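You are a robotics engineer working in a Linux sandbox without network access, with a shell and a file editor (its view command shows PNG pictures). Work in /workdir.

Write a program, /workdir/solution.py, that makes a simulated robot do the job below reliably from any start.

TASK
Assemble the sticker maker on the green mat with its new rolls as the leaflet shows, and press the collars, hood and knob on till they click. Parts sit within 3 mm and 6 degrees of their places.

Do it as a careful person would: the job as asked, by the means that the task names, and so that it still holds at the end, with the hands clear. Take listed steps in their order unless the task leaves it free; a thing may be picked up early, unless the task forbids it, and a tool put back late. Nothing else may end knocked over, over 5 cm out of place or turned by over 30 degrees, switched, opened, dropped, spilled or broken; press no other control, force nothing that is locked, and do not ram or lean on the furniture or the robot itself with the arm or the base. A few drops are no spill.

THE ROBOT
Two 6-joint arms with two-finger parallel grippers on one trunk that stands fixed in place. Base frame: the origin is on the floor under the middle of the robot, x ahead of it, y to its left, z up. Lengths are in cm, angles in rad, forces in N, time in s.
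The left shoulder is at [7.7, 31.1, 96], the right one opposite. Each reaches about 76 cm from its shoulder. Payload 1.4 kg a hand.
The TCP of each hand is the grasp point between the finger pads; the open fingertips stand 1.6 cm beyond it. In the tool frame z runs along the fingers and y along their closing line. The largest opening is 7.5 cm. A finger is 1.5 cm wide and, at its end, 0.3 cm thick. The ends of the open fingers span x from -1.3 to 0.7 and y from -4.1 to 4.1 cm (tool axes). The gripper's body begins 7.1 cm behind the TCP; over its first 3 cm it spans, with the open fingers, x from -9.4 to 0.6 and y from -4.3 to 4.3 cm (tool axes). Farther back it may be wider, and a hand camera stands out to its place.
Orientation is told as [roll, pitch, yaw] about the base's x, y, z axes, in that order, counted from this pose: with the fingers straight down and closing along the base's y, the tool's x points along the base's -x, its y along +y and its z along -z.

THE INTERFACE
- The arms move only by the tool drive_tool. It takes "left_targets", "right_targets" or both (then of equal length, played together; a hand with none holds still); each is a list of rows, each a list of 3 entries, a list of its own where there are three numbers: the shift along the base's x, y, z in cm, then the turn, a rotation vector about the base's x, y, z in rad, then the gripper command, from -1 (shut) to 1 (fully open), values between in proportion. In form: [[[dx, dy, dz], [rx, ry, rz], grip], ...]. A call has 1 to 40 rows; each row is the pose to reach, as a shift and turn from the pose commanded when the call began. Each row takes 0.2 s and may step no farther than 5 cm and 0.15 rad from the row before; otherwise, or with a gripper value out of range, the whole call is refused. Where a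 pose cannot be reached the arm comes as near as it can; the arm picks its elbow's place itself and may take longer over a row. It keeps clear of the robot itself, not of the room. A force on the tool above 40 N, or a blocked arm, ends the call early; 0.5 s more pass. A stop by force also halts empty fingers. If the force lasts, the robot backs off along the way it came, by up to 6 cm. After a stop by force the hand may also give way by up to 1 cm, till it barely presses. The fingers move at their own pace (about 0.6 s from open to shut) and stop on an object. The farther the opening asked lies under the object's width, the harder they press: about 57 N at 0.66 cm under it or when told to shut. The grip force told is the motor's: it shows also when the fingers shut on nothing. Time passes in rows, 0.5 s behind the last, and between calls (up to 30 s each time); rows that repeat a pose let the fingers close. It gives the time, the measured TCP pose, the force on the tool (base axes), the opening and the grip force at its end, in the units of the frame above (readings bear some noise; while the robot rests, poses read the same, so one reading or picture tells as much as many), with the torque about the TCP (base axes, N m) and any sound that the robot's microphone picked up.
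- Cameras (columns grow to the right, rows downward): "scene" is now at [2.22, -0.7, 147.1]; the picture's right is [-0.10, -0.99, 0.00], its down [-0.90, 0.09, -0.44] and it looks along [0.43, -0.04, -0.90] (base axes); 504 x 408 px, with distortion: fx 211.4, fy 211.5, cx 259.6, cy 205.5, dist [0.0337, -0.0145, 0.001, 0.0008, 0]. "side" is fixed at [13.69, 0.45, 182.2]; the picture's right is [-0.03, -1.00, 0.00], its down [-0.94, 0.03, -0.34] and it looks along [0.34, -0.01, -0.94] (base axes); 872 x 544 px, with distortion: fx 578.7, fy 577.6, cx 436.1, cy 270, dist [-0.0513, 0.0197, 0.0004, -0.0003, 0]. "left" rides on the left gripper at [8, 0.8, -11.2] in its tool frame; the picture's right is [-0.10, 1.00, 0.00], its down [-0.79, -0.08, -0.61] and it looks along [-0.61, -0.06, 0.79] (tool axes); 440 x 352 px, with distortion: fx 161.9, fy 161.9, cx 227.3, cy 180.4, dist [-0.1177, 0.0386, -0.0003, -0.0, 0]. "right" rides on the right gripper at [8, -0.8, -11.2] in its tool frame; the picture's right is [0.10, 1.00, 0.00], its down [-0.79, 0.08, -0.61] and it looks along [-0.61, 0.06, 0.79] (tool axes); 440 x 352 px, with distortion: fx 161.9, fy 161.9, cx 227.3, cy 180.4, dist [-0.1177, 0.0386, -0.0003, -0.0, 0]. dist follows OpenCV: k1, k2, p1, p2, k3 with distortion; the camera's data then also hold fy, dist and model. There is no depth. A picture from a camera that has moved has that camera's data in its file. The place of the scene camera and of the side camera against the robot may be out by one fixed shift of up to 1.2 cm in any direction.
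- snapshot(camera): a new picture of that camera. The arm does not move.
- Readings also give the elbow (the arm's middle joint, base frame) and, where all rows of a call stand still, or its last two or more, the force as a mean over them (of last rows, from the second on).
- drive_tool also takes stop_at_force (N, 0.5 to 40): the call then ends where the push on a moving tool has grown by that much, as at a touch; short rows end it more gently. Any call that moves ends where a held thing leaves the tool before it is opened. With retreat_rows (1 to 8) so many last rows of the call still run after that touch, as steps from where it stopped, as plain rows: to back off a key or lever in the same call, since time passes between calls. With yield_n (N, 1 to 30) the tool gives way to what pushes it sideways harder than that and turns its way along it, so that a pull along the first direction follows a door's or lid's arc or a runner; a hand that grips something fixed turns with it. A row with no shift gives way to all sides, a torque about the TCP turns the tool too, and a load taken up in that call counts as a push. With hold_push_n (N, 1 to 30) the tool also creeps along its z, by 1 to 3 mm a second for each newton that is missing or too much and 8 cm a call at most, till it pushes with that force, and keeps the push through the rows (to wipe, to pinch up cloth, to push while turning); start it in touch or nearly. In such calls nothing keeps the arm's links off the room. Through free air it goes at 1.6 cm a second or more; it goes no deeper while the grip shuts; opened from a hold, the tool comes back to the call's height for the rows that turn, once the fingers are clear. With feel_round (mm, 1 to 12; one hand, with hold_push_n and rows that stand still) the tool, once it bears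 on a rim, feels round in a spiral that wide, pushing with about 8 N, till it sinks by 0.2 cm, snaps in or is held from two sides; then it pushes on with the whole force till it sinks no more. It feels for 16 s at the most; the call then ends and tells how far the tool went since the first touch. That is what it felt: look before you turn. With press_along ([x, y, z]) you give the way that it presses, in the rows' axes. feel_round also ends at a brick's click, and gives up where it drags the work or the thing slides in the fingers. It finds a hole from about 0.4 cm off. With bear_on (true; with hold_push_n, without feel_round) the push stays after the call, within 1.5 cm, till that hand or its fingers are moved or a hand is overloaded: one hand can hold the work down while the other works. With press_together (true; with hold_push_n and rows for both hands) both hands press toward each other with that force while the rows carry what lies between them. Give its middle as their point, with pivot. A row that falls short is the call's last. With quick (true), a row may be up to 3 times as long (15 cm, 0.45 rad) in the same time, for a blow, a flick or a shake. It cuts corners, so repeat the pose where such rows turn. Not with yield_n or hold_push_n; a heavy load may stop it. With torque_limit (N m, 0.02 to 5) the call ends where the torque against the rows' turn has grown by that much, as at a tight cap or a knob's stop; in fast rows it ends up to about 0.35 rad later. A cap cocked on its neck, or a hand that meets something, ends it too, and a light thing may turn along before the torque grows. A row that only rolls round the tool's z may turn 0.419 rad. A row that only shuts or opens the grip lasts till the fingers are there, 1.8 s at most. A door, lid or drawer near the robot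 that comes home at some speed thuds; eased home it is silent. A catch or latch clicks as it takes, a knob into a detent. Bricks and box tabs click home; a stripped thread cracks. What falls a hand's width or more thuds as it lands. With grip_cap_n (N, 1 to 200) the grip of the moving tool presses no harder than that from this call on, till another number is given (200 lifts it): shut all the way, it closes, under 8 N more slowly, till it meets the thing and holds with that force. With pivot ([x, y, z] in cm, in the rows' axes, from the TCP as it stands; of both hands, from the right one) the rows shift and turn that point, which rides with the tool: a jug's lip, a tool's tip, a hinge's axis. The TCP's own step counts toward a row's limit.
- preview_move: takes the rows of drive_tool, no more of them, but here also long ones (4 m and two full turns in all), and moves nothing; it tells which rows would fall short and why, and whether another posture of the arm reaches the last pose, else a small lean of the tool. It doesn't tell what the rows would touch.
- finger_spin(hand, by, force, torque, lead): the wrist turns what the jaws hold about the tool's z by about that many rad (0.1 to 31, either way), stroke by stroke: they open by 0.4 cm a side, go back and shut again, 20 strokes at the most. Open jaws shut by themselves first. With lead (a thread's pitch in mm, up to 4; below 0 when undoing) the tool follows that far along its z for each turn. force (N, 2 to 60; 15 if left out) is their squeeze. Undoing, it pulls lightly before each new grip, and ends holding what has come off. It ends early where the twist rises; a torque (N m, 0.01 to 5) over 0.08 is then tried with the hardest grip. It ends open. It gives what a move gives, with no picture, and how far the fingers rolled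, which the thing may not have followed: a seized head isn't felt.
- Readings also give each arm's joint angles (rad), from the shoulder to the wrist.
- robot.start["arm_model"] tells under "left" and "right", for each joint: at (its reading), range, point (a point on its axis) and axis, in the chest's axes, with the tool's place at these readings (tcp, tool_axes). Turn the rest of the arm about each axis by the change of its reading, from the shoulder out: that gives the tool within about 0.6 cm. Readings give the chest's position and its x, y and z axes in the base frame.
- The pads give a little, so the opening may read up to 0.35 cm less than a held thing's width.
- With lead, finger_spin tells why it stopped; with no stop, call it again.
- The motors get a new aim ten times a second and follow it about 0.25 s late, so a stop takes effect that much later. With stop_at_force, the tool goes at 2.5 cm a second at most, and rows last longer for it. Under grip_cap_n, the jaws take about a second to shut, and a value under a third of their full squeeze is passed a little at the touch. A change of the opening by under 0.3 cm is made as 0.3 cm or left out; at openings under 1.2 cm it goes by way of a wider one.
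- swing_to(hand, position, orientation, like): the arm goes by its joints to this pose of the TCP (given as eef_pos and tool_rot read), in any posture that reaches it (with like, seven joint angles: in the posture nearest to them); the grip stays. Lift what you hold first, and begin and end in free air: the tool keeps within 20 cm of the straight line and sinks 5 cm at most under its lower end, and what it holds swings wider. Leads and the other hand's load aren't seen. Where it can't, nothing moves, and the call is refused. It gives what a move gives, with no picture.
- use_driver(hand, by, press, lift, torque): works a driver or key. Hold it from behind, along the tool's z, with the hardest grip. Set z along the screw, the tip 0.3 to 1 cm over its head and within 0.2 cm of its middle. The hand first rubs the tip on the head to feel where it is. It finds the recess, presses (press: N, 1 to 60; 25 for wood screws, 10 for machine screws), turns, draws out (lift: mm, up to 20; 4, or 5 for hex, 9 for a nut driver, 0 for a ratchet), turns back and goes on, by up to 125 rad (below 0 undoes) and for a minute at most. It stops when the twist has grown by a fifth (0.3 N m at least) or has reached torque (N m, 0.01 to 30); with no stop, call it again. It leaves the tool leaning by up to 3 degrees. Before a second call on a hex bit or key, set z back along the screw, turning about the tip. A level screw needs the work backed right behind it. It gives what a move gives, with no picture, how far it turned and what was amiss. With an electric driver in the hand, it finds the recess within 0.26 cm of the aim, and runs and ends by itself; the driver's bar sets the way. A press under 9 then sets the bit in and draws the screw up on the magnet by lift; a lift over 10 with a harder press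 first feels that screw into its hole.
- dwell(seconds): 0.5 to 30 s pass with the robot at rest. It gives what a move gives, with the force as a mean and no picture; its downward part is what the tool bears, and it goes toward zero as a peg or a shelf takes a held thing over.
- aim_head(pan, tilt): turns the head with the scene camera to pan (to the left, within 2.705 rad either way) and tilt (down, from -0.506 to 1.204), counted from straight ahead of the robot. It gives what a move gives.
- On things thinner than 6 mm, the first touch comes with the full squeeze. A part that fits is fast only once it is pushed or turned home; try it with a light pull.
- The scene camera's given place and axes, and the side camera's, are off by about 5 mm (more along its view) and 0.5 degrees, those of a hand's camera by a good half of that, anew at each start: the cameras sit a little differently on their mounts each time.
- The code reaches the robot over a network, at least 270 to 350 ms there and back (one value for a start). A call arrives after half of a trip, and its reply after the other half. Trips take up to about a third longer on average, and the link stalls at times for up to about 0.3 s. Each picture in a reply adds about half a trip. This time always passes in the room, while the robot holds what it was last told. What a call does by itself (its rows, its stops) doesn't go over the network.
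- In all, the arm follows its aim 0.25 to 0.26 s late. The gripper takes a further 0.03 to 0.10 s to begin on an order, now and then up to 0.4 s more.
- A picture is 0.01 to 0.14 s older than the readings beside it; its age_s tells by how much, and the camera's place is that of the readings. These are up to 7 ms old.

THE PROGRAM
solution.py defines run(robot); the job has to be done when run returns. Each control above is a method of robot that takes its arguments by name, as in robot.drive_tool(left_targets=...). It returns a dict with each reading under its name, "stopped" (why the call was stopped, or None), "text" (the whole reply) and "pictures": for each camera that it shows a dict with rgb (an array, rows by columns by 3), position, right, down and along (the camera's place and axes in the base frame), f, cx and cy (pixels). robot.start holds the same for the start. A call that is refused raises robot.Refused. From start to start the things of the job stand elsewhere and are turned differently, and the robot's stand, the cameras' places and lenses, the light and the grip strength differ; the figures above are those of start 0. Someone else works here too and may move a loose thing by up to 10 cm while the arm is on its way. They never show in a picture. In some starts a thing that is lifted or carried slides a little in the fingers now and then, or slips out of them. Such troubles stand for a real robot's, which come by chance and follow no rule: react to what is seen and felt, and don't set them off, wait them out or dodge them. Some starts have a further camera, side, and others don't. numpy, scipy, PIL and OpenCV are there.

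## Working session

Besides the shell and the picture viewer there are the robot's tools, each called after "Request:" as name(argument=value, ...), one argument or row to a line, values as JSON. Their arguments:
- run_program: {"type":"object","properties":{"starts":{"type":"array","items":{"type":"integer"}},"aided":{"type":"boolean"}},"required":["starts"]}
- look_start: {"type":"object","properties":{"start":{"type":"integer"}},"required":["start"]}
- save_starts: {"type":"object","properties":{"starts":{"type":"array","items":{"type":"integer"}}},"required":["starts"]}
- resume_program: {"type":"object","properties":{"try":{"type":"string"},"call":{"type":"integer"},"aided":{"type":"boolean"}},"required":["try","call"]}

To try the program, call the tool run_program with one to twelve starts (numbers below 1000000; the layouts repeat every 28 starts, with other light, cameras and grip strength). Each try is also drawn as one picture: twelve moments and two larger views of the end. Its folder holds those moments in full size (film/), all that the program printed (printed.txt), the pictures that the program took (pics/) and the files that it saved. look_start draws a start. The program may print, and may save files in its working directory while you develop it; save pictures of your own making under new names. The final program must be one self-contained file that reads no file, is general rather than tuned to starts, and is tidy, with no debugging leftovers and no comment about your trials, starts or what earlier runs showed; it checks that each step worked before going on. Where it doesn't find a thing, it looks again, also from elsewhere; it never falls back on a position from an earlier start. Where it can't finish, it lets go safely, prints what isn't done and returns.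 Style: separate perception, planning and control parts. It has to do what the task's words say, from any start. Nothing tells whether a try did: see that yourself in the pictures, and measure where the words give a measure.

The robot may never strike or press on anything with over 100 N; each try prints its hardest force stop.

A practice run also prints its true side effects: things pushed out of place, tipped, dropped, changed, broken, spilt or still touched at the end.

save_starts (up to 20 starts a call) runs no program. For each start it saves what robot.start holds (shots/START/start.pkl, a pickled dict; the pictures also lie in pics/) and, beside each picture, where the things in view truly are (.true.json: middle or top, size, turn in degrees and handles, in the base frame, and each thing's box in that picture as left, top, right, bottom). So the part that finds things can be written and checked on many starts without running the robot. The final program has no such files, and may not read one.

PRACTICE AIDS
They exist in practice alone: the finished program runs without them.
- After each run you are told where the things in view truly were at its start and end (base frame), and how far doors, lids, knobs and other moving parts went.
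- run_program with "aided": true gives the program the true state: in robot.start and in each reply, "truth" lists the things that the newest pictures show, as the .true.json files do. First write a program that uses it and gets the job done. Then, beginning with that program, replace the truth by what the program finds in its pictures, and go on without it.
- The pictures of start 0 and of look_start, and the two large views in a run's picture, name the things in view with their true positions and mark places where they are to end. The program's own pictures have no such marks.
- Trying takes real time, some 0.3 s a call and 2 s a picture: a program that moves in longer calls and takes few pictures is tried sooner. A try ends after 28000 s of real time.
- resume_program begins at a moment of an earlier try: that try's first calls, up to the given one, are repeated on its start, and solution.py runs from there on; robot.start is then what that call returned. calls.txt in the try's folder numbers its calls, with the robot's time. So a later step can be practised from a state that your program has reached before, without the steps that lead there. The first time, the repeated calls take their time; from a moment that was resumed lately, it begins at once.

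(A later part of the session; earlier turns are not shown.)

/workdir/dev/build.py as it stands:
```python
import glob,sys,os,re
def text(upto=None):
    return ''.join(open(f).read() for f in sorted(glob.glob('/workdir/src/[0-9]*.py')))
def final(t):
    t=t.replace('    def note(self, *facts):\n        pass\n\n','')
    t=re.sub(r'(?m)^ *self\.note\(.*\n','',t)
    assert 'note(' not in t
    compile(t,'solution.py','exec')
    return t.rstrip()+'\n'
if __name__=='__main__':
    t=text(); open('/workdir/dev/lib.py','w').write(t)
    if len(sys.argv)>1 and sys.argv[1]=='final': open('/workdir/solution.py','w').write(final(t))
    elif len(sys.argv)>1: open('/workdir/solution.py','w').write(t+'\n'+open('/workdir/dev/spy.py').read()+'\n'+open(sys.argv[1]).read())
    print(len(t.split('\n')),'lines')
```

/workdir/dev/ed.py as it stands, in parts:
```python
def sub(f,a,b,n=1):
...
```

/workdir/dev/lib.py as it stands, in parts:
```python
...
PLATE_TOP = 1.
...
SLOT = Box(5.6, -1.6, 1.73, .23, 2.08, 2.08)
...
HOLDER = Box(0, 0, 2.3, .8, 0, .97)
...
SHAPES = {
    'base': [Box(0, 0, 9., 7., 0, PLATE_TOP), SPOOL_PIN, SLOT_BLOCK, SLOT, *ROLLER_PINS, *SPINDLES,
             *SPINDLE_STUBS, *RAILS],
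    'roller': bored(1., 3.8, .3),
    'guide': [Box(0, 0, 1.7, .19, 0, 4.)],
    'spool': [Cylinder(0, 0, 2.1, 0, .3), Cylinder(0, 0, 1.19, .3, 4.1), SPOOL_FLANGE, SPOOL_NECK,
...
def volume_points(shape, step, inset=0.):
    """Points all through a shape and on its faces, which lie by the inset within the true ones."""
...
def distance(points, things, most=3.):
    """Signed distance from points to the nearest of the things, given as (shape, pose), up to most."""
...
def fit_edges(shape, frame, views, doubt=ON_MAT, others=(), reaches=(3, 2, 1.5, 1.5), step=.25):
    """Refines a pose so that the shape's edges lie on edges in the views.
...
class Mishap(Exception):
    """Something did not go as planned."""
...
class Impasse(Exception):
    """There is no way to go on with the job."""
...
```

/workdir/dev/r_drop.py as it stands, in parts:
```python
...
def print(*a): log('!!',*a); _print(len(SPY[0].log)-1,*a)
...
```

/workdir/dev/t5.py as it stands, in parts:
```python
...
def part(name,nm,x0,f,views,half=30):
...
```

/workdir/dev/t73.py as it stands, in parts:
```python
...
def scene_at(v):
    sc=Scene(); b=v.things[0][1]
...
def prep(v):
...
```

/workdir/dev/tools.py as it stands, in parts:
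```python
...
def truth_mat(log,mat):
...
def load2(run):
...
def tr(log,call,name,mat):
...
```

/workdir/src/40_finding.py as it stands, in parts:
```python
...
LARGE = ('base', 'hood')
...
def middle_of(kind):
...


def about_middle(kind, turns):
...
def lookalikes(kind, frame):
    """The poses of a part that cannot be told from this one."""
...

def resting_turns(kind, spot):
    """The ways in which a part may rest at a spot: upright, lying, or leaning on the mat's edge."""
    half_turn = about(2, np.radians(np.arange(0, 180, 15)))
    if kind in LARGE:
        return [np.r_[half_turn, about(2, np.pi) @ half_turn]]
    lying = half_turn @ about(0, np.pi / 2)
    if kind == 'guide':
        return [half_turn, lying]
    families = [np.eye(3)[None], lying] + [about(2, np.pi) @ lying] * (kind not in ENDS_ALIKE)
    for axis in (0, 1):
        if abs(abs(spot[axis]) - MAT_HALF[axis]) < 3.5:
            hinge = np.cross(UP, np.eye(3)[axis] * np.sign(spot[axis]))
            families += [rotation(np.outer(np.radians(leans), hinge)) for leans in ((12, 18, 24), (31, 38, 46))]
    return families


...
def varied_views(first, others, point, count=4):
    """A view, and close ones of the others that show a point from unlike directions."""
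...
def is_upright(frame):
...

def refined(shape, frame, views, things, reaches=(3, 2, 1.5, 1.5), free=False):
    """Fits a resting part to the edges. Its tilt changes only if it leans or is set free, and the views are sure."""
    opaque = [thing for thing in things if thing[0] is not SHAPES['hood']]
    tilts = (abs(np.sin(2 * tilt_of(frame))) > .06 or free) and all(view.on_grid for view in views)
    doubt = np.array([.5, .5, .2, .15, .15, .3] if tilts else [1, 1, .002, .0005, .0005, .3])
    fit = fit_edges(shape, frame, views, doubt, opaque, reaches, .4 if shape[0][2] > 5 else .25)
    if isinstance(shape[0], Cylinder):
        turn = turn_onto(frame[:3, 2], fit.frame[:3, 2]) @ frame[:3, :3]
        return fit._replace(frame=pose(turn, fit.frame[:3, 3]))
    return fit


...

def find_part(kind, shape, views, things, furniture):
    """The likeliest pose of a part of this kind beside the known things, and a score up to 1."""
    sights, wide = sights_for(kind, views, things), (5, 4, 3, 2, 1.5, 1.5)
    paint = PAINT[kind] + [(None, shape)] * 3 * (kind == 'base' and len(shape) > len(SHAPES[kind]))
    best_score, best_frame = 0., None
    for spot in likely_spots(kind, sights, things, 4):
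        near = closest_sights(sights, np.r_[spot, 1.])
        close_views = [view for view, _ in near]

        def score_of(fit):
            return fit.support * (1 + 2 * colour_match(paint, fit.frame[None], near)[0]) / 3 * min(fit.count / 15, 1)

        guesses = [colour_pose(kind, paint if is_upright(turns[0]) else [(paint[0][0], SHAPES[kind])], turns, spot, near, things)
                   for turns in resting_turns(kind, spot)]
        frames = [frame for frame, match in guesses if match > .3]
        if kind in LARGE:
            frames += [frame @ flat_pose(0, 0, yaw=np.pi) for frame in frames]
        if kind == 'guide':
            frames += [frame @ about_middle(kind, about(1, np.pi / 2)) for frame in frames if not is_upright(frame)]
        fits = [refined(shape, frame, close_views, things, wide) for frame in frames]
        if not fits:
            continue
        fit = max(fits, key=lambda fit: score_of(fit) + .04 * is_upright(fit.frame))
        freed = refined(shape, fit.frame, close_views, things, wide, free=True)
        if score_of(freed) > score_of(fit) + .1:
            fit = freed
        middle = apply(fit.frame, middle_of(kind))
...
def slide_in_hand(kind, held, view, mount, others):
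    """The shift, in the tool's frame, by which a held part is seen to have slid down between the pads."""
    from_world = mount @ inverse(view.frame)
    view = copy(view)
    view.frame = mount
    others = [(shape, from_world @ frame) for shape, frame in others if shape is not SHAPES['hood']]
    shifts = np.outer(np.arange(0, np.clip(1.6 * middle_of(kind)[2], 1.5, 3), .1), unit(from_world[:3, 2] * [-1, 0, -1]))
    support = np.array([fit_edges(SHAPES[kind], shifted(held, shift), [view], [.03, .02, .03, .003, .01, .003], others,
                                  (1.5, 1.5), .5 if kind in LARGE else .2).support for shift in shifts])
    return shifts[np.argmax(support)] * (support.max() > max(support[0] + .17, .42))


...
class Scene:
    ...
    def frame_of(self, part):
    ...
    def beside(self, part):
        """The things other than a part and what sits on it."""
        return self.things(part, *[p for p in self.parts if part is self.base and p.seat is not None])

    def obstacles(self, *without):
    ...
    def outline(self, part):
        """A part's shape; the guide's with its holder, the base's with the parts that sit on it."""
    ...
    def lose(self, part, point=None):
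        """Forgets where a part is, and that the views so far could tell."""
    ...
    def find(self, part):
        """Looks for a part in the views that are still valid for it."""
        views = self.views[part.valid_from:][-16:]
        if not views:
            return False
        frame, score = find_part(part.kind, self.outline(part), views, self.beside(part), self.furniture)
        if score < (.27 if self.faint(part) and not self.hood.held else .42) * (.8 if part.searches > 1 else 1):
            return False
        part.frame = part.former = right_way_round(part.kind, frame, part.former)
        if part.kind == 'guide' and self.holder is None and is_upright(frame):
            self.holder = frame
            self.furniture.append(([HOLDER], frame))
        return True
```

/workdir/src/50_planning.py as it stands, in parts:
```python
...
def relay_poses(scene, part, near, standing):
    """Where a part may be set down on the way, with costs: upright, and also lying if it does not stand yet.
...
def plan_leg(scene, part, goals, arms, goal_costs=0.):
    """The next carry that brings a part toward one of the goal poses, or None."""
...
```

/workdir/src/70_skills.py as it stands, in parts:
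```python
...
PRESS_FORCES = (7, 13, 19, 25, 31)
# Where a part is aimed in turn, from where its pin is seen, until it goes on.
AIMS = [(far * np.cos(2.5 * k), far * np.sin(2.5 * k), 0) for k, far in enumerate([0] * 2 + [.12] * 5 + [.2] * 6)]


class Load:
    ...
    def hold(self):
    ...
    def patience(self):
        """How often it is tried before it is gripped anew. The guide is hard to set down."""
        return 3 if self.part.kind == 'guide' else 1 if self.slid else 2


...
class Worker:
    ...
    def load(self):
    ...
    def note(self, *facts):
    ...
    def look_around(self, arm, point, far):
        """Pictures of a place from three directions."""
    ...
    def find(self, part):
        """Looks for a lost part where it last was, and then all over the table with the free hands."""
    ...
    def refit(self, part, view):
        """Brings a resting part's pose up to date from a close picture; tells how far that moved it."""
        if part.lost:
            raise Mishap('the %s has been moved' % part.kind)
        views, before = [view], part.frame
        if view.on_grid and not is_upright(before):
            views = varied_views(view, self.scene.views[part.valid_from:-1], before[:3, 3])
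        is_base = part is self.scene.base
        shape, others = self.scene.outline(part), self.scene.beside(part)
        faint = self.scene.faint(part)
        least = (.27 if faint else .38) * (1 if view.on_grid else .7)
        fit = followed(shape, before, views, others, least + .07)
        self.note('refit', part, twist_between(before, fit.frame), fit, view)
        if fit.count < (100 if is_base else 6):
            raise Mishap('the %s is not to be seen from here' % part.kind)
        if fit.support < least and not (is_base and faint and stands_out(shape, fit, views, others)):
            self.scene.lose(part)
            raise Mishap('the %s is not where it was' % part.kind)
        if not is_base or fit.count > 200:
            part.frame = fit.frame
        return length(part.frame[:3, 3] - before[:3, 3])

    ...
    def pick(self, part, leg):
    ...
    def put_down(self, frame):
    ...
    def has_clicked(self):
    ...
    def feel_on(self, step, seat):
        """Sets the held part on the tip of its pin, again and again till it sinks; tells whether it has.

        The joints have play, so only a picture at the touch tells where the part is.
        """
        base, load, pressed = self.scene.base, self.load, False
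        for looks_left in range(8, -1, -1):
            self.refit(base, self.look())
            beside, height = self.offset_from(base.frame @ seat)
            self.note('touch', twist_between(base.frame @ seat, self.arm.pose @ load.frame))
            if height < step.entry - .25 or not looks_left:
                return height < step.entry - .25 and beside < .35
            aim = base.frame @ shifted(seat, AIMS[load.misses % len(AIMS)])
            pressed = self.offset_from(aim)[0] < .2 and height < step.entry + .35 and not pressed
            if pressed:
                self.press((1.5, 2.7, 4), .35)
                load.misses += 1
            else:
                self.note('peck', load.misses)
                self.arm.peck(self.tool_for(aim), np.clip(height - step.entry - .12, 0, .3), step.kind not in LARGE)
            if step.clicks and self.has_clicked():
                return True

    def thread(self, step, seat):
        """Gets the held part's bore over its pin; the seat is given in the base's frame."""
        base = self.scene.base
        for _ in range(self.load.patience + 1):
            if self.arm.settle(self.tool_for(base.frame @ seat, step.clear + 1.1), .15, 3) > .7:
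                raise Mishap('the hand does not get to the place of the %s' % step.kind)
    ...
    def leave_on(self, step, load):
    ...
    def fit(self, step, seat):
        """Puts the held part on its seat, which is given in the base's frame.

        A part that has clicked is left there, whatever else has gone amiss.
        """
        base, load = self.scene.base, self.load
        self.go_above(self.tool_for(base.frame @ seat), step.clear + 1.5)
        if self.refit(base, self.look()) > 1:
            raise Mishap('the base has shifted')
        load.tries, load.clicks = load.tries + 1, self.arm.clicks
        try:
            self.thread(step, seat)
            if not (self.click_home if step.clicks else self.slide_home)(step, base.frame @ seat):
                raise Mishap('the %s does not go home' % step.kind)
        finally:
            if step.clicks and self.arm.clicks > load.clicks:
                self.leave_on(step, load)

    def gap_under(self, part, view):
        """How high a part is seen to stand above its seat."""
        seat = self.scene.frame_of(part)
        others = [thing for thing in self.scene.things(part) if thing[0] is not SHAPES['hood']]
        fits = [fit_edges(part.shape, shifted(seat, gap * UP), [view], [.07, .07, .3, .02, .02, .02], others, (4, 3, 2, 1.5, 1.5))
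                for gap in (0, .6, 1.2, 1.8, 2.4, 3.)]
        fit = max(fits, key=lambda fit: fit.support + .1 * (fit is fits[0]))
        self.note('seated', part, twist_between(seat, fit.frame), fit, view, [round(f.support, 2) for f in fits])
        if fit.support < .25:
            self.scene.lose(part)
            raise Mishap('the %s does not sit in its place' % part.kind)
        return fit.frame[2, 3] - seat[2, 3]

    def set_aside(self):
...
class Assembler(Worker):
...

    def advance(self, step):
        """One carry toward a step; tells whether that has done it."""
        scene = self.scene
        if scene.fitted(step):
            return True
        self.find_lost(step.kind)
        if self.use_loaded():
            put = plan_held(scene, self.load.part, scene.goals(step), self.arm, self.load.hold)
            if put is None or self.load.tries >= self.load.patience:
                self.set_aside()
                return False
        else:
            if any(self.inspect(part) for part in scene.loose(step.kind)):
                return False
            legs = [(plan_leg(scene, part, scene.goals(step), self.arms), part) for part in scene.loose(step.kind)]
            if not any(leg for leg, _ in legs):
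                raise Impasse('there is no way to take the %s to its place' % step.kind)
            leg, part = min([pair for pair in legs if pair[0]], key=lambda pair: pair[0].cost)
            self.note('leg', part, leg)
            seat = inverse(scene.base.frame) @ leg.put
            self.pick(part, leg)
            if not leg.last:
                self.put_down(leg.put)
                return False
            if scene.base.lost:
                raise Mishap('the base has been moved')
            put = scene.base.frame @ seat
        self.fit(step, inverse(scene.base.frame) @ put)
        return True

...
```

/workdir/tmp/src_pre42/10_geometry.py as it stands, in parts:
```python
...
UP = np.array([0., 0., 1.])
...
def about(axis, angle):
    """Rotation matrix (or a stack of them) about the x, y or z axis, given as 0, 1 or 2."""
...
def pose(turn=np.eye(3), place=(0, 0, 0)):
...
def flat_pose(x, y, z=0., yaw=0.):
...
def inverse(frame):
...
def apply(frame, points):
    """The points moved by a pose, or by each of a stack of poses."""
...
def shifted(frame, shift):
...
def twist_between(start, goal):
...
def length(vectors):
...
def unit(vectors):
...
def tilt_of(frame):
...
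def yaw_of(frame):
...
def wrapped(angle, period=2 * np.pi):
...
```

View /workdir/tmp/a.png

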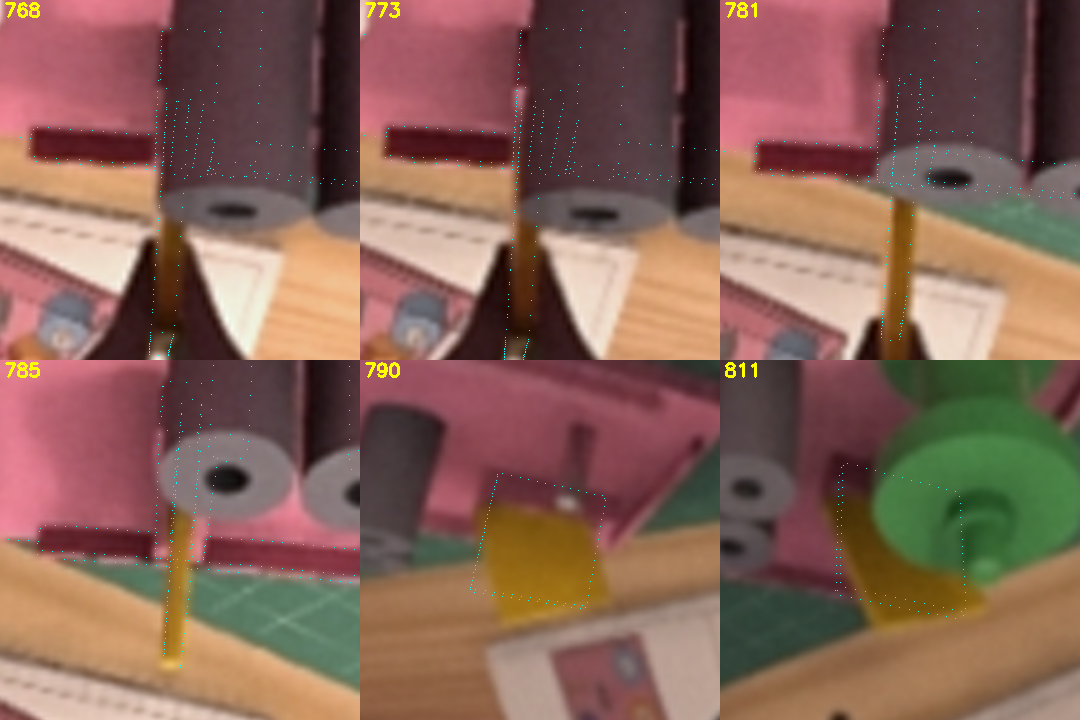

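```bash
cd /workdir/src; cat 50_planning.py
```

```text
# =============================================================================================
# Planning: how to hold a part, and by which stations it gets to its seat
# =============================================================================================

# The seat is in the base's frame. At entry above it the part meets its pin, and above clear it
# is free of its neighbours too.
Step = namedtuple('Step', 'kind seat entry clear clicks')
STEPS = ([Step('roller', flat_pose(p.x, p.y, PLATE_TOP), 3.35, 3.8, False) for p in ROLLER_PINS]
         + [Step('guide', flat_pose(SLOT.x, SLOT.y, PLATE_TOP), 1.08, 1.08, False),
            Step('spool', flat_pose(SPOOL_PIN.x, SPOOL_PIN.y, PLATE_TOP), 2.55, 2.65, False)]
         + [Step(kind, flat_pose(s.x, s.y, PLATE_TOP), 3.85, 3.85, False)
            for kind, s in zip(('adhesive roll', 'backing roll'), SPINDLES)]
         + [Step('collar', flat_pose(s.x, s.y, s.high), .85, .85, True) for s in SPINDLES]
         + [Step('hood', flat_pose(0, 0, PLATE_TOP), .7, 1.3, True),
            Step('knob', flat_pose(SPOOL_PIN.x, SPOOL_PIN.y, PLATE_TOP + SPOOL_STUB.low), 1., 1., True)])

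CLICKING = {step.kind for step in STEPS if step.clicks}

# A place to grip. The point lies by depth beyond the TCP, the fingertips stay above the floor,
# and the yaws (degrees) turn the closing line away from the part's y axis.
Handle = namedtuple('Handle', 'point yaws width depth floor cost')
ROLL_HANDLES = [Handle((0, 0, 2.6), [0], 5., .5, .3, 0)]
HANDLES = {
    'roller': [Handle((0, 0, 2.7), [0], 2., .6, .3, 0), Handle((0, 0, 3.1), [0], 2., 1.1, .3, .4),
               Handle((0, 0, 2.3), [0], 2., 1.1, .3, .6), Handle((0, 0, 1.1), [0], 2., 1.1, .3, 1.)],
    'guide': [Handle((0, 0, 2.9), [90, 270], 3.4, .6, .3, 0), Handle((0, 0, 3.1), [0, 180], .38, .9, .3, 1.5)],
    'spool': [Handle((0, 0, 4.55), [0], 4.2, .6, .3, 0), Handle((0, 0, 2.6), [0], 2.38, .9, .6, 1.),
              Handle((0, 0, .15), [0], 4.2, 1., -1., 3.)],
    'adhesive roll': ROLL_HANDLES,
    'backing roll': ROLL_HANDLES,
    'collar': [Handle((0, 0, .7), [0], 2.36, 1.15, .27, 0)],
    'hood': [Handle((0, 0, 6.3), [90, 270], 3.86, .9, 5.6, 0), Handle((0, 0, 6.3), [0, 180], 1.26, .9, 5.6, .3)],
    'knob': [Handle((0, 0, 1.1), [0], 3.32, .9, .35, 0), Handle((0, 0, 1.4), [0], 3.32, 1.15, .35, .6),
             Handle((0, 0, 1.45), [0], 3.32, 1.35, .35, 2.)],
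    'base': [Handle((1.2, 0, 2.3), [0, 180], 2.68, 1., 1.4, 0),
             *[Handle((p.x, p.y, 2.6), range(0, 360, 30), .58, .9, 1.4, 1.) for p in ROLLER_PINS],
             *[Handle((s.x, s.y, 3.2), range(0, 360, 30), 1.2, .5, 1.4, 2.5) for s in SPINDLES]],
}
CAMERA_CORNERS = ((7.65, -12.05), (8.9, -11.05), (8.7, -13.45), (10., -12.45))
FINGER_GAP = .65
LEG_COST, MOST_LEGS = 4., 5
MOST_LEAN = np.radians(64)

Hold = namedtuple('Hold', 'frame width cost')
Leg = namedtuple('Leg', 'arm hold take put last cost')


@lru_cache(None)
def gripper_balls(opening, side):
    """The gripper as rows of x, y, z and radius, in the tool's frame."""
    balls = []
    for z in (1.5, 1.1, .7, .3, -.2, -.8, -1.4, -2.2, -3.1, -4., -4.9, -6.3):
        low, high, thick = (np.interp(-z, -FINGER_SECTIONS[:, 0], column) for column in FINGER_SECTIONS[:, 1:].T)
        radius = min(thick / 2, .45)
        layers = np.linspace(radius, thick - radius, int(np.ceil(thick / .9)))
        xs = np.linspace(low + radius, high - radius, int((high - low) / max(.35, 2.2 * radius)) + 2)
        balls += [(x, sign * (opening / 2 + y), z, radius) for x in xs for y in layers for sign in (-1, 1)]
    balls += [(x, y, -7.6, 1.3) for x in np.linspace(-8.5, 0, 5) for y in np.linspace(-3.4, 3.4, 4)]
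    balls += [(-4.4, 0, z, 3.5) for z in (-11, -14, -17)]
    balls += [(x, .1 * x * side, -11.6, 1.2) for x in (1, 3, 5, 7)] + [(8.8, .8 * side, -12.2, 1.4)]
    balls += [(x, .8 * side + y, z, .65) for x, z in CAMERA_CORNERS for y in (-1.1, 1.1)]
    return np.array(balls)


def part_balls(kind, frame):
    """A part as balls, in the frame that its pose is given in."""
    step = 1.5 if kind in LARGE else 1.
    points = apply(frame, volume_points(SHAPES[kind], step))
    return np.c_[points, np.zeros(len(points))]


def clearance(tools, balls, obstacles):
    """The least gap, up to 3 cm, between the balls and the obstacles for each pose of the tool."""
    return (distance(apply(tools, balls[:, :3]), obstacles, 3. + balls[:, 3]) - balls[:, 3]).min(-1)


def flat_holds():
    """Holds for the guide as it lies flat: a corner of each fingertip takes an edge, just above the ground."""
    plate, holds = SHAPES['guide'][0], []
    lying = pose(about(0, np.pi / 2), plate.half_y * UP)
    reach, low, high, _ = FINGER_SECTIONS[0]
    for yaw, pitch in product((-np.pi / 2, np.pi / 2), np.radians(np.arange(-30, 53, 4))):
        turn = tool_turn(yaw, pitch)
        corner = turn @ [np.interp(pitch, (-.1, .1), (low, high)), 0, reach]
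        frame = inverse(lying) @ pose(turn, [0, -2.4, .13] - corner)
        holds.append(Hold(frame, 2 * plate.half_x, 2.))
    return holds


def end_holds(kind):
    """The hold by its two ends for a roller or a roll that lies crosswise."""
    body, turn = SHAPES[kind][0], about(0, np.pi / 2)
    return [Hold(pose(turn, middle_of(kind) - max(2.2 - body.radius, .5) * turn[:, 2]), body.high, 4.)]


@lru_cache(None)
def holds_for(kind, finely):
    """The poses of the tool in the part's frame in which nothing but the pads touch it."""
    pitches = np.r_[-135:160:2] if finely else np.r_[-35:66:5, -135:-40:10, 75:160:10]
    if kind in LARGE:
        pitches = np.r_[-10:56:8]
    holds = []
    for handle, pitch in product(HANDLES[kind], np.radians(pitches)):
        tips = handle.floor + (1.6 - handle.depth) * np.cos(pitch) + .6 * abs(np.sin(pitch))
        point = np.r_[handle.point[:2], max(handle.point[2], tips)]
        for turn in tool_turn(np.radians(handle.yaws), pitch):
            frame = pose(turn, point - handle.depth * turn[:, 2])
            openings = handle.width + np.array([.4, .9, 2 * FINGER_GAP])
            if all(clearance(frame, gripper_balls(o, 0), [(SHAPES[kind], np.eye(4))]) > .12 for o in openings):
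                holds.append(Hold(frame, handle.width, handle.cost + 12 * max(pitch - .67, 0) * (kind in LARGE)))
    return holds + (flat_holds() if kind == 'guide' else end_holds(kind) if 'roll' in kind else [])


def posture_costs(arm, tools, pressing):
    """How awkward each tool pose is for the arm; infinite where it cannot be had.

    A stretched arm is unsteady, and a wrist that stands far beside the fingers cannot press hard.
    """
    lean, slant = np.arccos(np.clip(-tools[..., 2, 2], -1, 1)), abs(tools[..., 2, 1])
    costs = np.full(lean.shape, np.inf)
    sane = (lean < MOST_LEAN) & (slant < .37)
    q = arm.model.joints(tools[sane])
    margin = np.minimum(arm.model.margin(tools[sane]), arm.model.margin(shifted(tools[sane], 5 * UP)) + .03)
    strain = 2.5 * np.exp(-np.maximum(margin, 0) / .07) + 20 * np.maximum(.8 - q[:, 2], 0) ** 2
    if pressing:
        strain += .8 * np.maximum(wrist_lever(q, arm.side) - 6, 0)
    costs[sane] = np.where(margin > .025, 1.5 * lean[sane] ** 2 + 12 * slant[sane] ** 2 + .1 * q[:, 5] ** 2 + strain, np.inf)
    for tool in arm.shunned:
        unlike = 3 - (tools[..., :3, :3] * tool[:3, :3]).sum((-1, -2))
        costs += 2 * np.exp(-unlike / .15) * (length(tools[..., :2, 3] - tool[:2, 3]) < 4)
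    return costs


def crowding_costs(tools, frames, kind, width, side, obstacles):
    """How near the hand comes to things as it goes straight down to a part at frames and shuts."""
    lifts = shifted(tools[:, None], np.outer([0, .8, 2., 3.5, 5.], UP))
    wide = gripper_balls(width + 2 * FINGER_GAP, side)
    gaps = np.minimum(clearance(lifts, wide, obstacles), clearance(lifts, gripper_balls(width, side), obstacles))
    own = clearance(inverse(frames)[:, None] @ lifts, wide, [(SHAPES[kind], np.eye(4))]).min(1)
    costs = 4 * np.exp(-np.maximum(gaps[:, 1:].min(1), 0) / .3)
    return np.where((gaps.min(1) > .08) & (own > .15), costs, np.inf)


def blind_costs(arm, tools):
    """The trunk's plate may come between the hand's camera and the fingertips."""
    sight = apply(tools, np.outer([1, .85, .7, .55], arm.mount[:3, 3]))
    return 4. * (distance(sight, [([TRUNK], arm.model.from_base)]).min(-1) < 1.7)


class Station:
    """A place where a part is taken or put, in any of several poses, and what each hold costs there.

    The costs leave out crowding until they are checked.
    """

    def __init__(self, kind, frames, arms, holds, obstacles, extra=0., weight=1., pressing=False):
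        self.kind, self.frames, self.arms, self.holds, self.obstacles = kind, frames, arms, holds, obstacles
        tools = frames @ np.array([hold.frame for hold in holds])[:, None]
        self.each = np.array([weight * posture_costs(arm, tools, pressing) + extra for arm in arms])
        self.costs = self.each.min(-1)
        self.checked = np.zeros(self.costs.shape, bool)

    def check(self, choice):
        """Makes the cost of one arm and hold exact; tells whether it already was."""
        if self.checked[choice]:
            return True
        costs, arm, hold = self.each[choice], self.arms[choice[0]], self.holds[choice[1]]
        tried = np.flatnonzero(np.isfinite(costs))
        tools = self.frames[tried] @ hold.frame
        costs[tried] += crowding_costs(tools, self.frames[tried], self.kind, hold.width, arm.side, self.obstacles)
        costs[tried] += blind_costs(arm, tools)
        self.costs[choice], self.checked[choice] = costs.min(), True
        return False

    def best_frame(self, choice):
        return self.frames[np.argmin(self.each[choice])]


def cheapest_route(takes, puts, allowed):
    """The first leg of the cheapest way from takes[0] to puts[0]; the other stations are relays."""
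    arms, holds = takes[0].arms, takes[0].holds
    hold_costs = np.array([hold.cost for hold in holds]) + LEG_COST
    take, put = (np.array([station.costs for station in stations]) for stations in (takes, puts))
    legs = (take[:, None] + put + hold_costs).min((2, 3)) + np.where(allowed, 0, np.inf)
    while True:
        to_go, route = [legs[:, 0]], [0]
        for _ in range(MOST_LEGS - 1):
            to_go.append((legs + np.r_[0, to_go[-1][1:]]).min(1))
        if not np.isfinite(to_go[-1][0]):
            return None
        for rest in to_go[-2::-1] + [np.full(len(puts), np.inf)]:
            route.append(int(np.argmin(legs[route[-1]] + np.r_[0, rest[1:]])))
            if route[-1] == 0:
                break
        choices = [np.unravel_index(np.argmin(take[i] + put[j] + hold_costs), take.shape[1:])
                   for i, j in zip(route[:-1], route[1:])]
        exact = True
        for i, j, choice in zip(route[:-1], route[1:], choices):
            if not (takes[i].check(choice) and puts[j].check(choice)):
                exact, take[i], put[j] = False, takes[i].costs, puts[j].costs
                legs[i] = (take[i] + put + hold_costs).min((1, 2)) + np.where(allowed[i], 0, np.inf)
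                legs[:, j] = (take + put[j] + hold_costs).min((1, 2)) + np.where(allowed[:, j], 0, np.inf)
                break
        if exact:
            first = choices[0]
            return Leg(arms[first[0]], holds[first[1]], takes[0].best_frame(first),
                       puts[route[1]].best_frame(first), route[1] == 0, to_go[-1][0])


def free_poses(kind, turns, things, count, apart, near):
    """Roomy poses on the mat for a part, some way apart, with what each costs."""
    spots = np.mgrid[-12:13:2, -28:29:2].reshape(2, -1).T.astype(float)
    frames = rested(kind, np.repeat(turns, len(spots), 0), np.tile(spots, (len(turns), 1)), [])
    points = apply(frames, volume_points(SHAPES[kind][:1 if kind in LARGE else 3], 2.5))
    room = distance(points, things, 6.).min(1)
    rim = (MAT_HALF - abs(points[..., :2])).min((1, 2))
    middles = apply(frames, middle_of(kind))[:, :2]
    costs = np.where((room > 1.2) & (rim > (0 if kind in LARGE else 2)),
                     1.5 * np.exp(-room / 2) + .015 * length(middles - near[:2]), np.inf)
    chosen = []
    for k in np.argsort(costs)[:np.isfinite(costs).sum()]:
        rivals = [j for j in chosen if j // len(spots) == k // len(spots)]
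        if len(rivals) < count and all(length(middles[k] - middles[j]) >= apart for j in rivals):
            chosen.append(k)
    return frames[chosen], costs[chosen]


def leaning_poses(kind, frames):
    """An upright round part may be let go leaning, by up to half of what would topple it."""
    if kind not in ROUND or not is_upright(frames[0]):
        return frames, np.zeros(len(frames))
    rim = np.array([SHAPES[kind][0].radius, 0, 0])
    angles = np.array([0, .1, .2, .35, .5, .6])
    angles = angles[angles < .52 * np.arctan2(rim[0], middle_of(kind)[2])]
    leans = pose(about(1, angles), rim - about(1, angles) @ rim)
    return (frames @ leans[:, None]).reshape(-1, 4, 4), np.repeat(1.5 * np.arange(len(angles)), len(frames))


def relay_poses(scene, part, near, standing):
    """Where a part may be set down on the way, with costs: upright, and also lying if it does not stand yet.

    The thin guide falls over easily, so it is rather laid flat.
    """
    things, turns = scene.things(part) + scene.furniture, about(2, np.radians(np.arange(0, 360, 30)))
    if part.kind in LARGE:
        return free_poses(part.kind, turns, things, 3, 8., near)
    if part.kind == 'guide':
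        frames, costs = free_poses(part.kind, np.r_[turns[:6], turns @ about(0, np.pi / 2)], things, 3, 8., near)
        return frames, costs + 12 * frames[:, 2, 2]
    frames, costs = free_poses(part.kind, np.eye(3)[None], things, 24, 5.5, near)
    if not standing:
        turns = about(2, np.radians(np.arange(0, 360, 45))) @ about(0, np.pi / 2)
        lying, lying_costs = free_poses(part.kind, turns, things, 5, 9., near)
        frames, costs = np.r_[frames, lying], np.r_[costs, lying_costs]
    return frames, costs


def plan_leg(scene, part, goals, arms, goal_costs=0.):
    """The next carry that brings a part toward one of the goal poses, or None."""
    legs = (plan_with(holds_for(part.kind, finely), scene, part, goals, arms, goal_costs) for finely in (False, True))
    return next(filter(None, legs), None)


def plan_with(holds, scene, part, goals, arms, goal_costs):
    kind, obstacles = part.kind, scene.obstacles(part)
    takes = [Station(kind, lookalikes(kind, part.frame), arms, holds, obstacles)]
    puts = [Station(kind, goals, arms, holds, obstacles, goal_costs, 1.3, kind in CLICKING)]
    ready = [is_upright(part.frame) or kind not in ROUND]
    direct = cheapest_route(takes, puts, np.array([ready]))
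    if direct and direct.cost < 2 * LEG_COST + 1 or kind == 'base':
        return direct
    near = (part.frame[:3, 3] + goals[0, :3, 3]) / 2
    for frame, cost in zip(*relay_poses(scene, part, near, tilt_of(part.frame) < 1)):
        frames = lookalikes(kind, frame)
        takes.append(Station(kind, frames, arms, holds, obstacles))
        frames, extra = leaning_poses(kind, frames)
        puts.append(Station(kind, frames, arms, holds, obstacles, extra + cost))
        ready.append(is_upright(frame) or kind not in ROUND)
    allowed = np.ones((len(takes), len(puts)), bool)
    allowed[:, 0] = ready
    return cheapest_route(takes, puts, allowed)


def plan_held(scene, part, goals, arm, hold, goal_costs=0.):
    """The best of the goal poses for a part that is already in the hand, or None."""
    station = Station(part.kind, goals, [arm], [hold], scene.obstacles(part), goal_costs)
    station.check((0, 0))
    return station.best_frame((0, 0)) if np.isfinite(station.costs[0, 0]) else None


def reach_to(points, arms):
    """How far the points lie out from the nearer shoulder."""
    return np.min([length(points[..., :2] - arm.shoulder[:2]) for arm in arms], 0)


def ways_to_take(scene, part, arms):
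    """The easiest poses of the tool, each with its balls, in which a part could be taken but for the base."""
    holds, ways = holds_for(part.kind, True), []
    station = Station(part.kind, lookalikes(part.kind, part.frame), arms, holds, scene.obstacles(part, scene.base))
    for choice in sorted(np.ndindex(station.costs.shape), key=station.costs.__getitem__):
        if len(ways) < 30 and np.isfinite(station.costs[choice]):
            station.check(choice)
            arm, hold = arms[choice[0]], holds[choice[1]]
            if np.isfinite(station.costs[choice]):
                ways.append((station.best_frame(choice) @ hold.frame, gripper_balls(hold.width + 2 * FINGER_GAP, arm.side)))
    return ways


def base_goals(scene, arms):
    """Poses, with costs, to which the base is worth moving.

    It is, if it overhangs the mat, lies far off, or bars the low way to a part beyond it.
    """
    pins = np.array([step.seat[:3, 3] for step in STEPS])
    far_parts = [part for part in scene.parts[1:] if part.frame is not None and reach_to(part.frame[:3, 3], arms) > 60]
    approaches = [ways_to_take(scene, part, arms) for part in far_parts]

    def strain(frames):
        points = apply(frames, pins)[..., :2]
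        overhang = (abs(points) - MAT_HALF + 1.5).max((-1, -2))
        barred = sum(np.max([clearance(inverse(frames) @ tool, balls, [(SHAPES['base'], np.eye(4))])
                             for tool, balls in ways], 0) < .6 for ways in approaches if ways)
        return .4 * np.maximum(reach_to(points, arms).max(-1) - 57, 0) + 8 * (overhang > 0) + 8 * barred

    here = scene.base.frame
    turns = about(2, yaw_of(here) + np.radians([0, -15, 15]))
    frames, costs = free_poses('base', turns, scene.things(scene.base) + scene.furniture, 99, 0., here[:3, 3])
    costs = strain(frames) + costs + .05 * length(frames[:, :2, 3] - here[:2, 3]) + abs(wrapped(yaw_of(frames) - yaw_of(here)))
    worthwhile = [k for k in np.argsort(costs)[:20] if costs[k] < strain(here) - .5]
    return frames[worthwhile], costs[worthwhile]


# ---- Free moves and viewpoints ----

def raised(tool, balls, obstacles, least):
    """The pose straight above, by least or more, at which the hand is well clear of everything."""
    tools = shifted(tool, np.outer(least + np.arange(0, 12, .5), UP))
    return tools[np.argmax(np.r_[clearance(tools[:-1], balls, obstacles) > 1.3, True])]


def lifted(arm, tool, level):
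    """The pose raised to a level, and moved along the arm's reach as far as its joints need."""
    inward = unit((arm.shoulder - tool[:3, 3]) * [1, 1, 0])
    rise = max(level - tool[2, 3], 0)
    ways = np.array(sorted(range(-6, 16), key=abs)) * min(rise / 6, 1)
    tools = shifted(tool, rise * UP + np.outer(ways, inward))
    return tools[np.argmax(np.minimum(arm.model.margin(tools), .12))]


def safe_route(arm, goal, balls, obstacles, lowest):
    """Poses by which the hand goes up, over everything at the least height that will do, and down."""
    best, start = None, arm.pose
    spare = np.maximum(1.8 - clearance(np.array([start, goal]), balls, obstacles), 0)
    for level in lowest + np.arange(0, 20, 1.5):
        route = np.array([start, lifted(arm, start, level), lifted(arm, goal, level), goal])
        q = within_limits(arm.model.joints(route))
        room = min(clearance(arm.model.rough_pose(np.linspace(*q[k:k + 2], count)), balls, obstacles).min() + more
                   for k, count, more in ((0, 5, spare[0] + .2), (1, 30, 0), (2, 5, spare[1] + .2)))
        if best is None or room > best[0]:
            best = room, route[1:]
        if room > 1.8:
            break
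    return best[1]


def viewpoint(arm, target, yaw, far, balls, obstacles):
    """A pose from which the hand's camera sees the target past the fingertips and the trunk, or None."""
    sight = unit(np.array([-.3, 0, 1.]))
    for pitch in np.radians(sorted(range(-24, 50, 4), key=abs)):
        turn = tool_turn(yaw, pitch)
        tools = pose(turn, target - (arm.mount[:3, 3] + np.outer(far + np.arange(20), sight)) @ turn.T)
        tools = tools[(tools[:, 2, 3] > (13 if far > 20 else 9)) & (clearance(tools, balls, obstacles) > 2.5)]
        if len(tools) and arm.model.margin(tools[0]) > .1 and not covered(
                target[None], apply(tools[0], arm.mount[:3, 3]), [([TRUNK], arm.model.from_base)], -2.5)[0]:
            return tools[0]
    return None
```

```bash
cd /workdir/dev; cat > /tmp/e.py <<'E'
from ed import *
F='40_finding.py'; S='70_skills.py'; P='50_planning.py'
# --- leaning in a slot
sub(F,'''def resting_turns(kind, spot):
    """The ways in which a part may rest at a spot: upright, lying, or leaning on the mat's edge."""''',
'''def resting_turns(kind, spot, slots):
    """The ways in which a part may rest at a spot: upright, lying, or leaning in a slot or on the mat's edge."""''')
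sub(F,'''        return [half_turn, lying]
''','''        return [half_turn, lying] + [slot[:3, :3] @ about(1, np.radians(leans)) for slot in slots
                                     if length(slot[:2, 3] - spot) < 2.5
                                     for leans in ((20, 35, 50), (-20, -35, -50), (65, 90, 115))]
''')
sub(F,'def find_part(kind, shape, views, things, furniture):','def find_part(kind, shape, views, things, furniture, slots):')
sub(F,'for turns in resting_turns(kind, spot)]','for turns in resting_turns(kind, spot, slots)]')
sub(F,'''            frames += [frame @ about_middle(kind, about(1, np.pi / 2)) for frame in frames if not is_upright(frame)]''',
'''            frames += [frame @ about_middle(kind, about(1, np.pi / 2)) for frame in frames if abs(frame[2, 1]) > .9]''')
sub(F,'''        """The things other than a part and what sits on it."""
        return self.things(part, *[p for p in self.parts if part is self.base and p.seat is not None])
''','''        """The things other than a part and what belongs to its outline."""
        things = self.things(part, *[p for p in self.parts if part is self.base and p.seat is not None])
        if part.kind == 'guide' and self.holder is not None and HOLDER not in self.outline(part):
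            things.append(([HOLDER], self.holder))
        return things

    def slots(self):
        """The poses of the slots that the guide may stand in."""
        in_base = None if self.base.frame is None else self.base.frame @ flat_pose(SLOT.x, SLOT.y, PLATE_TOP)
        return [slot for slot in (self.holder, in_base) if slot is not None]
''')
sub(F,'''        frame, score = find_part(part.kind, self.outline(part), views, self.beside(part), self.furniture)
        if score < (.27 if self.faint(part) and not self.hood.held else .42) * (.8 if part.searches > 1 else 1):
            return False
''','''        frame, score = find_part(part.kind, self.outline(part), views, self.beside(part), self.furniture, self.slots())
        if frame is None:
            return False
        least = .27 if self.faint(part) and not self.hood.held else .42 * contrast(part.kind, frame)
        if score < least * (.8 if part.searches > 1 or not part.lost else 1):
            return False
''')
sub(F,'''def refined(shape, frame''','''def contrast(kind, frame):
    """How plain a part's edges are. A lying roller shows nothing but grey against the green of the mat."""
    return .8 if kind == 'roller' and not is_upright(frame) else 1.


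def refined(shape, frame''')
# --- slides need evidence
sub(F,'''    support = np.array([fit_edges(SHAPES[kind], shifted(held, shift), [view], [.03, .02, .03, .003, .01, .003], others,
                                  (1.5, 1.5), .5 if kind in LARGE else .2).support for shift in shifts])
    return shifts[np.argmax(support)] * (support.max() > max(support[0] + .17, .42))
''','''    fits = [fit_edges(SHAPES[kind], shifted(held, shift), [view], [.03, .02, .03, .003, .01, .003], others,
                      (1.5, 1.5), .5 if kind in LARGE else .2) for shift in shifts]
    support = np.array([fit.support * min(fit.count / max(.6 * fits[0].count, 25), 1) for fit in fits])
    return shifts[np.argmax(support)] * (support.max() > max(fits[0].support + .17, .42))
''')
# --- skills
sub(S,'''# Where a part is aimed in turn, from where its pin is seen, until it goes on.
AIMS = [(far * np.cos(2.5 * k), far * np.sin(2.5 * k), 0) for k, far in enumerate([0] * 2 + [.12] * 5 + [.2] * 6)]
''','''# Where a part is aimed in turn until it goes on: off along the pads, off across them, and turned.
AIMS = [(0, 0, 0)] + [way * np.array(aim) for aim in ((.13, 0, 0), (0, .13, 0), (.26, 0, 0), (0, 0, .1), (.12, .16, 0),
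                                                      (.12, -.16, 0), (.36, 0, 0)) for way in (1, -1)]
''')
sub(S,'''        return 3 if self.part.kind == 'guide' else 1 if self.slid else 2
''','''        return 2 if self.part.kind == 'guide' or not self.slid else 1

    def aim(self, seat):
        """The pose beside the seat that the part is to be tried at next."""
        along, across, turn = AIMS[max(self.misses - 1, 0) % len(AIMS)]
        closing = unit((seat @ self.hold.frame)[:3, 1] * [1, 1, 0])
        turn *= self.part.kind == 'guide'
        return shifted(seat @ pose(about(2, turn)), along * np.cross(closing, UP) + across * closing)

    def trust_seat(self, tool, seat):
        """Corrects the held pose by the fact that the part has gone onto its pin."""
        held = tool @ self.frame
        turn = about(2, wrapped(yaw_of(seat) - yaw_of(held)) * (self.part.kind == 'guide'))
        self.frame = inverse(tool) @ pose(turn @ held[:3, :3], np.r_[seat[:2, 3], held[2, 3]])
''')
sub(S,'''                return height < step.entry - .25 and beside < .35
            aim = base.frame @ shifted(seat, AIMS[load.misses % len(AIMS)])
''','''                break
            aim = load.aim(base.frame @ seat)
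''')
sub(S,'''            if step.clicks and self.has_clicked():
                return True

''','''            if step.clicks and self.has_clicked():
                return True
        sunk = height < step.entry - .25 and beside < (.5 if load.misses > 2 else .35)
        if sunk and load.misses > 2:
            load.trust_seat(self.arm.pose, base.frame @ seat)
        return sunk

''')
sub(S,'''        views, before = [view], part.frame
        if view.on_grid and not is_upright(before):
            views = varied_views(view, self.scene.views[part.valid_from:-1], before[:3, 3])
        is_base = part is self.scene.base
        shape, others = self.scene.outline(part), self.scene.beside(part)
        faint = self.scene.faint(part)
        least = (.27 if faint else .38) * (1 if view.on_grid else .7)
''','''        views, before, is_base = [view], part.frame, part is self.scene.base
        shape, others, faint = self.scene.outline(part), self.scene.beside(part), self.scene.faint(part)
        if view.on_grid and (not is_upright(before) or shape == SHAPES['guide']):
            views = varied_views(view, self.scene.views[part.valid_from:-1], before[:3, 3])
        least = (.27 if faint else .38 * contrast(part.kind, before)) * (1 if view.on_grid else .7)
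''')
sub(S,'''            if step.clicks and self.arm.clicks > load.clicks:
                self.leave_on(step, load)
''','''            if step.clicks and self.arm.clicks > load.clicks:
                self.leave_on(step, load)
        if step.kind == 'guide':
            self.check_guide(load.part)

    def check_guide(self, guide):
        """The guide may lean in its slot, which does not show from every side."""
        seat, frame = guide.seat, self.scene.frame_of(guide)
        self.scene.lose(guide)
        self.look_around(self.arm, frame[:3, 3], 20)
        found = self.scene.find(guide)
        self.note('guide', found and twist_between(frame, guide.frame))
        if found and tilt_of(guide.frame) > .15:
            raise Mishap('the guide leans in its slot')
        guide.frame, guide.seat = None, seat
''')
sub(S,'''            if not any(leg for leg, _ in legs):
                raise Impasse('there is no way to take the %s to its place' % step.kind)
''','''            if not any(leg for leg, _ in legs):
                self.make_room(legs[0][1])
                return False
''')
sub(S,'''    def advance(self, step):''','''    def make_room(self, part):
        """Carries off a neighbour of a part that cannot be taken as things lie."""
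        for neighbour in neighbours(self.scene, part):
            leg = plan_away(self.scene, neighbour, part, self.arms)
            if leg:
                self.note('leg', neighbour, leg)
                self.pick(neighbour, leg)
                return self.put_down(leg.put)
        raise Impasse('there is no way to take the %s to its place' % part.kind)

    def advance(self, step):''')
sub(P,'''def reach_to(points, arms):''','''def neighbours(scene, part):
    """The parts near one that can be carried off, the nearest first. The base can only while it is bare."""
    bare = all(other.seat is None for other in scene.parts)
    points = apply(part.frame, volume_points(part.shape, 1.))
    gaps = {other: distance(points, [(other.shape, other.frame)], 9.).min() for other in scene.parts
            if other is not part and other.frame is not None and (bare or other is not scene.base)}
    return [other for other in sorted(gaps, key=gaps.get) if gaps[other] < 6]


def plan_away(scene, part, other, arms):
    """The next carry that gets a part out of the way of another one, or None."""
    frames, costs = relay_poses(scene, part, part.frame[:3, 3], True)
    away = length(frames[:, :2, 3] - other.frame[:2, 3]) > (21 if part.kind in LARGE else 13)
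    if not away.any():
        return None
    goals = np.array([lookalikes(part.kind, frame) for frame in frames[away][:6]])
    return plan_leg(scene, part, np.concatenate(goals), arms, np.repeat(costs[away][:6], goals.shape[1]))


def reach_to(points, arms):''')
E
PYTHONPATH=. python /tmp/e.py; python build.py r_drop.py; sed -n 1,75p ../src/10_geometry.py | grep -A6 "^def pose\|^def about\|^def shifted\|^def flat_pose\|^def yaw_of\|^def tilt_of"; cat t76.py | head -30
```

```text
2439 lines
def about(axis, angle):
    """Rotation matrix (or a stack of them) about the x, y or z axis, given as 0, 1 or 2."""
    angle = np.asarray(angle, float)
    i, j = (axis + 1) % 3, (axis + 2) % 3
    out = np.zeros(angle.shape + (3, 3))
    out[..., axis, axis] = 1
    out[..., i, i] = out[..., j, j] = np.cos(angle)
--
def pose(turn=np.eye(3), place=(0, 0, 0)):
    turn, place = np.asarray(turn, float), np.asarray(place, float)
    out = np.zeros(np.broadcast_shapes(turn.shape[:-2], place.shape[:-1]) + (4, 4))
    out[..., :3, :3], out[..., :3, 3], out[..., 3, 3] = turn, place, 1
    return out


def flat_pose(x, y, z=0., yaw=0.):
    return pose(about(2, yaw), (x, y, z))


def inverse(frame):
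    turn = np.swapaxes(frame[..., :3, :3], -1, -2)
    return pose(turn, -(turn @ frame[..., :3, 3:])[..., 0])
--
def shifted(frame, shift):
    return pose(frame[..., :3, :3], frame[..., :3, 3] + shift)


def twisted(frame, twist):
    """The frame moved by a shift and a turn about its own origin, both along the outer axes."""
    return pose(rotation(twist[3:]) @ frame[:3, :3], frame[:3, 3] + twist[:3])
from t17 import *
A.mount=pose(np.eye(3),[8,0,-11.2])
def one(a):
    kind,x,y=a; sc,arms,mat=scene_of(26); out='%s %d %d: '%a
    for p in sc.parts:
        if p.kind not in('base','hood') and p.frame is not None: p.frame=shifted(p.frame,[0,0,-50])
    p=[p for p in sc.parts if p.kind==kind][0]; st=[s for s in STEPS if s.kind==kind][0]
    spot=apply(inverse(mat),np.array([x,y,75.]))[:2]
    for yaw in range(0,180,20):
        p.frame=rested(kind,(about(2,np.radians(yaw))@about(1,np.pi/2))[None],spot[None],[])[0]
        leg=plan_leg(sc,p,sc.goals(st),arms); out+=' -' if leg is None else ' %s%.0f'%('E' if leg.hold.width==3.8 else '',leg.cost)
    return out
from multiprocessing import Pool
for o in Pool(2).imap(one,[(k,x,y) for k in('roller','backing roll') for x,y in((55,21),(60,21),(63.3,21.4),(67,20))]): print(o,flush=True)
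```

```bash
cd /workdir/dev; cat > /tmp/e.py <<'E'
from ed import *
sub('40_finding.py',"self.holder is None and is_upright(frame):","self.holder is None and is_upright(frame) and frame[2, 3] < PLATE_TOP / 2:")
E
PYTHONPATH=. python /tmp/e.py; python build.py r_drop.py; cat > ta.py <<'E'
from t73 import *
def find_in(run,a,b,hold=True):
    mat,V,log=load2(run); Mt=truth_mat(log,mat)
    vs=[prep(V[k]) for k in V if a<=k<=b and V[k].on_grid and not V[k].load]
    sc=scene_at(vs[-1]); g=sc.parts[2]; g.frame=g.seat=None; sc.views=vs
    first=[V[k].things[2][1] for k in V if V[k].things[2][1] is not None][0]
    sc.holder=first; sc.furniture=[([HOLDER],first)]
    f,s=find_part('guide',sc.outline(g),vs,sc.beside(g),sc.furniture,sc.slots())
    T=[t for k in range(a,b+1) for t in tr(log,k,'guide',Mt)]
    print(run,a,len(vs),'score %.2f'%s,f is not None and (((apply(f,middle_of('guide'))-T[-1][0])*10).round(),np.degrees(tilt_of(f)).round()),T[-1][1],flush=True)
find_in('052_start53',183,190); find_in('052_start53',199,207); find_in('052_start53',220,227); find_in('052_start53',243,257); find_in('052_start1027',785,796)
for d in sorted(glob.glob('/workdir/runs/04[56]_*')):
    L=open(d+'/log.txt').read().split('\n'); c=[int(l.split()[0]) for l in L if 'seated guide' in l]
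    if c: find_in(os.path.basename(d),c[-1],c[-1]+12)
E
python ta.py | sed 's/array//g'
```

```text
2439 lines
052_start53 183 3 score 0.76 (([ 1., -1.,  1.]), np.float64(59.0)) 59
052_start53 199 3 score 0.56 (([ 1., -1., -0.]), np.float64(71.0)) 72
052_start53 220 3 score 0.59 (([ 0., -3., -0.]), np.float64(15.0)) 72
052_start53 243 6 score 0.82 (([ 1., -0.,  0.]), np.float64(90.0)) 91
052_start1027 785 5 score 0.69 (([ 0., -1., -2.]), np.float64(24.0)) 157
045_start38 169 5 score 0.24 (([14.,  3., -3.]), np.float64(90.0)) 0
045_start39 120 5 score 0.61 (([ 0., -0.,  0.]), np.float64(0.0)) 0
045_start40 163 5 score 0.54 (([ 0., -0.,  0.]), np.float64(0.0)) 0
045_start41 279 6 score 0.31 (([3., 2., 0.]), np.float64(0.0)) 0
045_start42 115 5 score 0.43 (([-1., -0.,  0.]), np.float64(0.0)) 0
045_start43 273 5 score 0.65 (([ 13.,   1., -18.]), np.float64(90.0)) 0
045_start44 149 5 score 0.50 (([0., 1., 0.]), np.float64(0.0)) 0
045_start45 292 5 score 0.70 (([-0.,  1., -0.]), np.float64(0.0)) 0
045_start46 282 5 score 0.48 (([-1., -0.,  0.]), np.float64(0.0)) 0
045_start47 172 5 score 0.51 (([ 1.,  1., -0.]), np.float64(14.0)) 0
046_start48 153 5 score 0.81 (([-0.,  0.,  0.]), np.float64(0.0)) 0
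046_start49 239 5 score 0.24 (([-11.,  -2.,   0.]), np.float64(0.0)) 180
046_start50 139 5 score 0.63 (([ 1.,  0., -1.]), np.float64(9.0)) 6
046_start51 208 5 score 0.72 (([ 3., -1., -1.]), np.float64(7.0)) 0
046_start52 202 5 score 0.72 (([-0.,  0.,  0.]), np.float64(0.0)) 0
046_start55 252 5 score 0.53 (([-3.,  3., -1.]), np.float64(9.0)) 0
046_start56 287 5 score 0.71 (([-0.,  0.,  0.]), np.float64(0.0)) 0
046_start57 173 5 score 0.49 (([ 4.,  3., -5.]), np.float64(14.0)) 0
```

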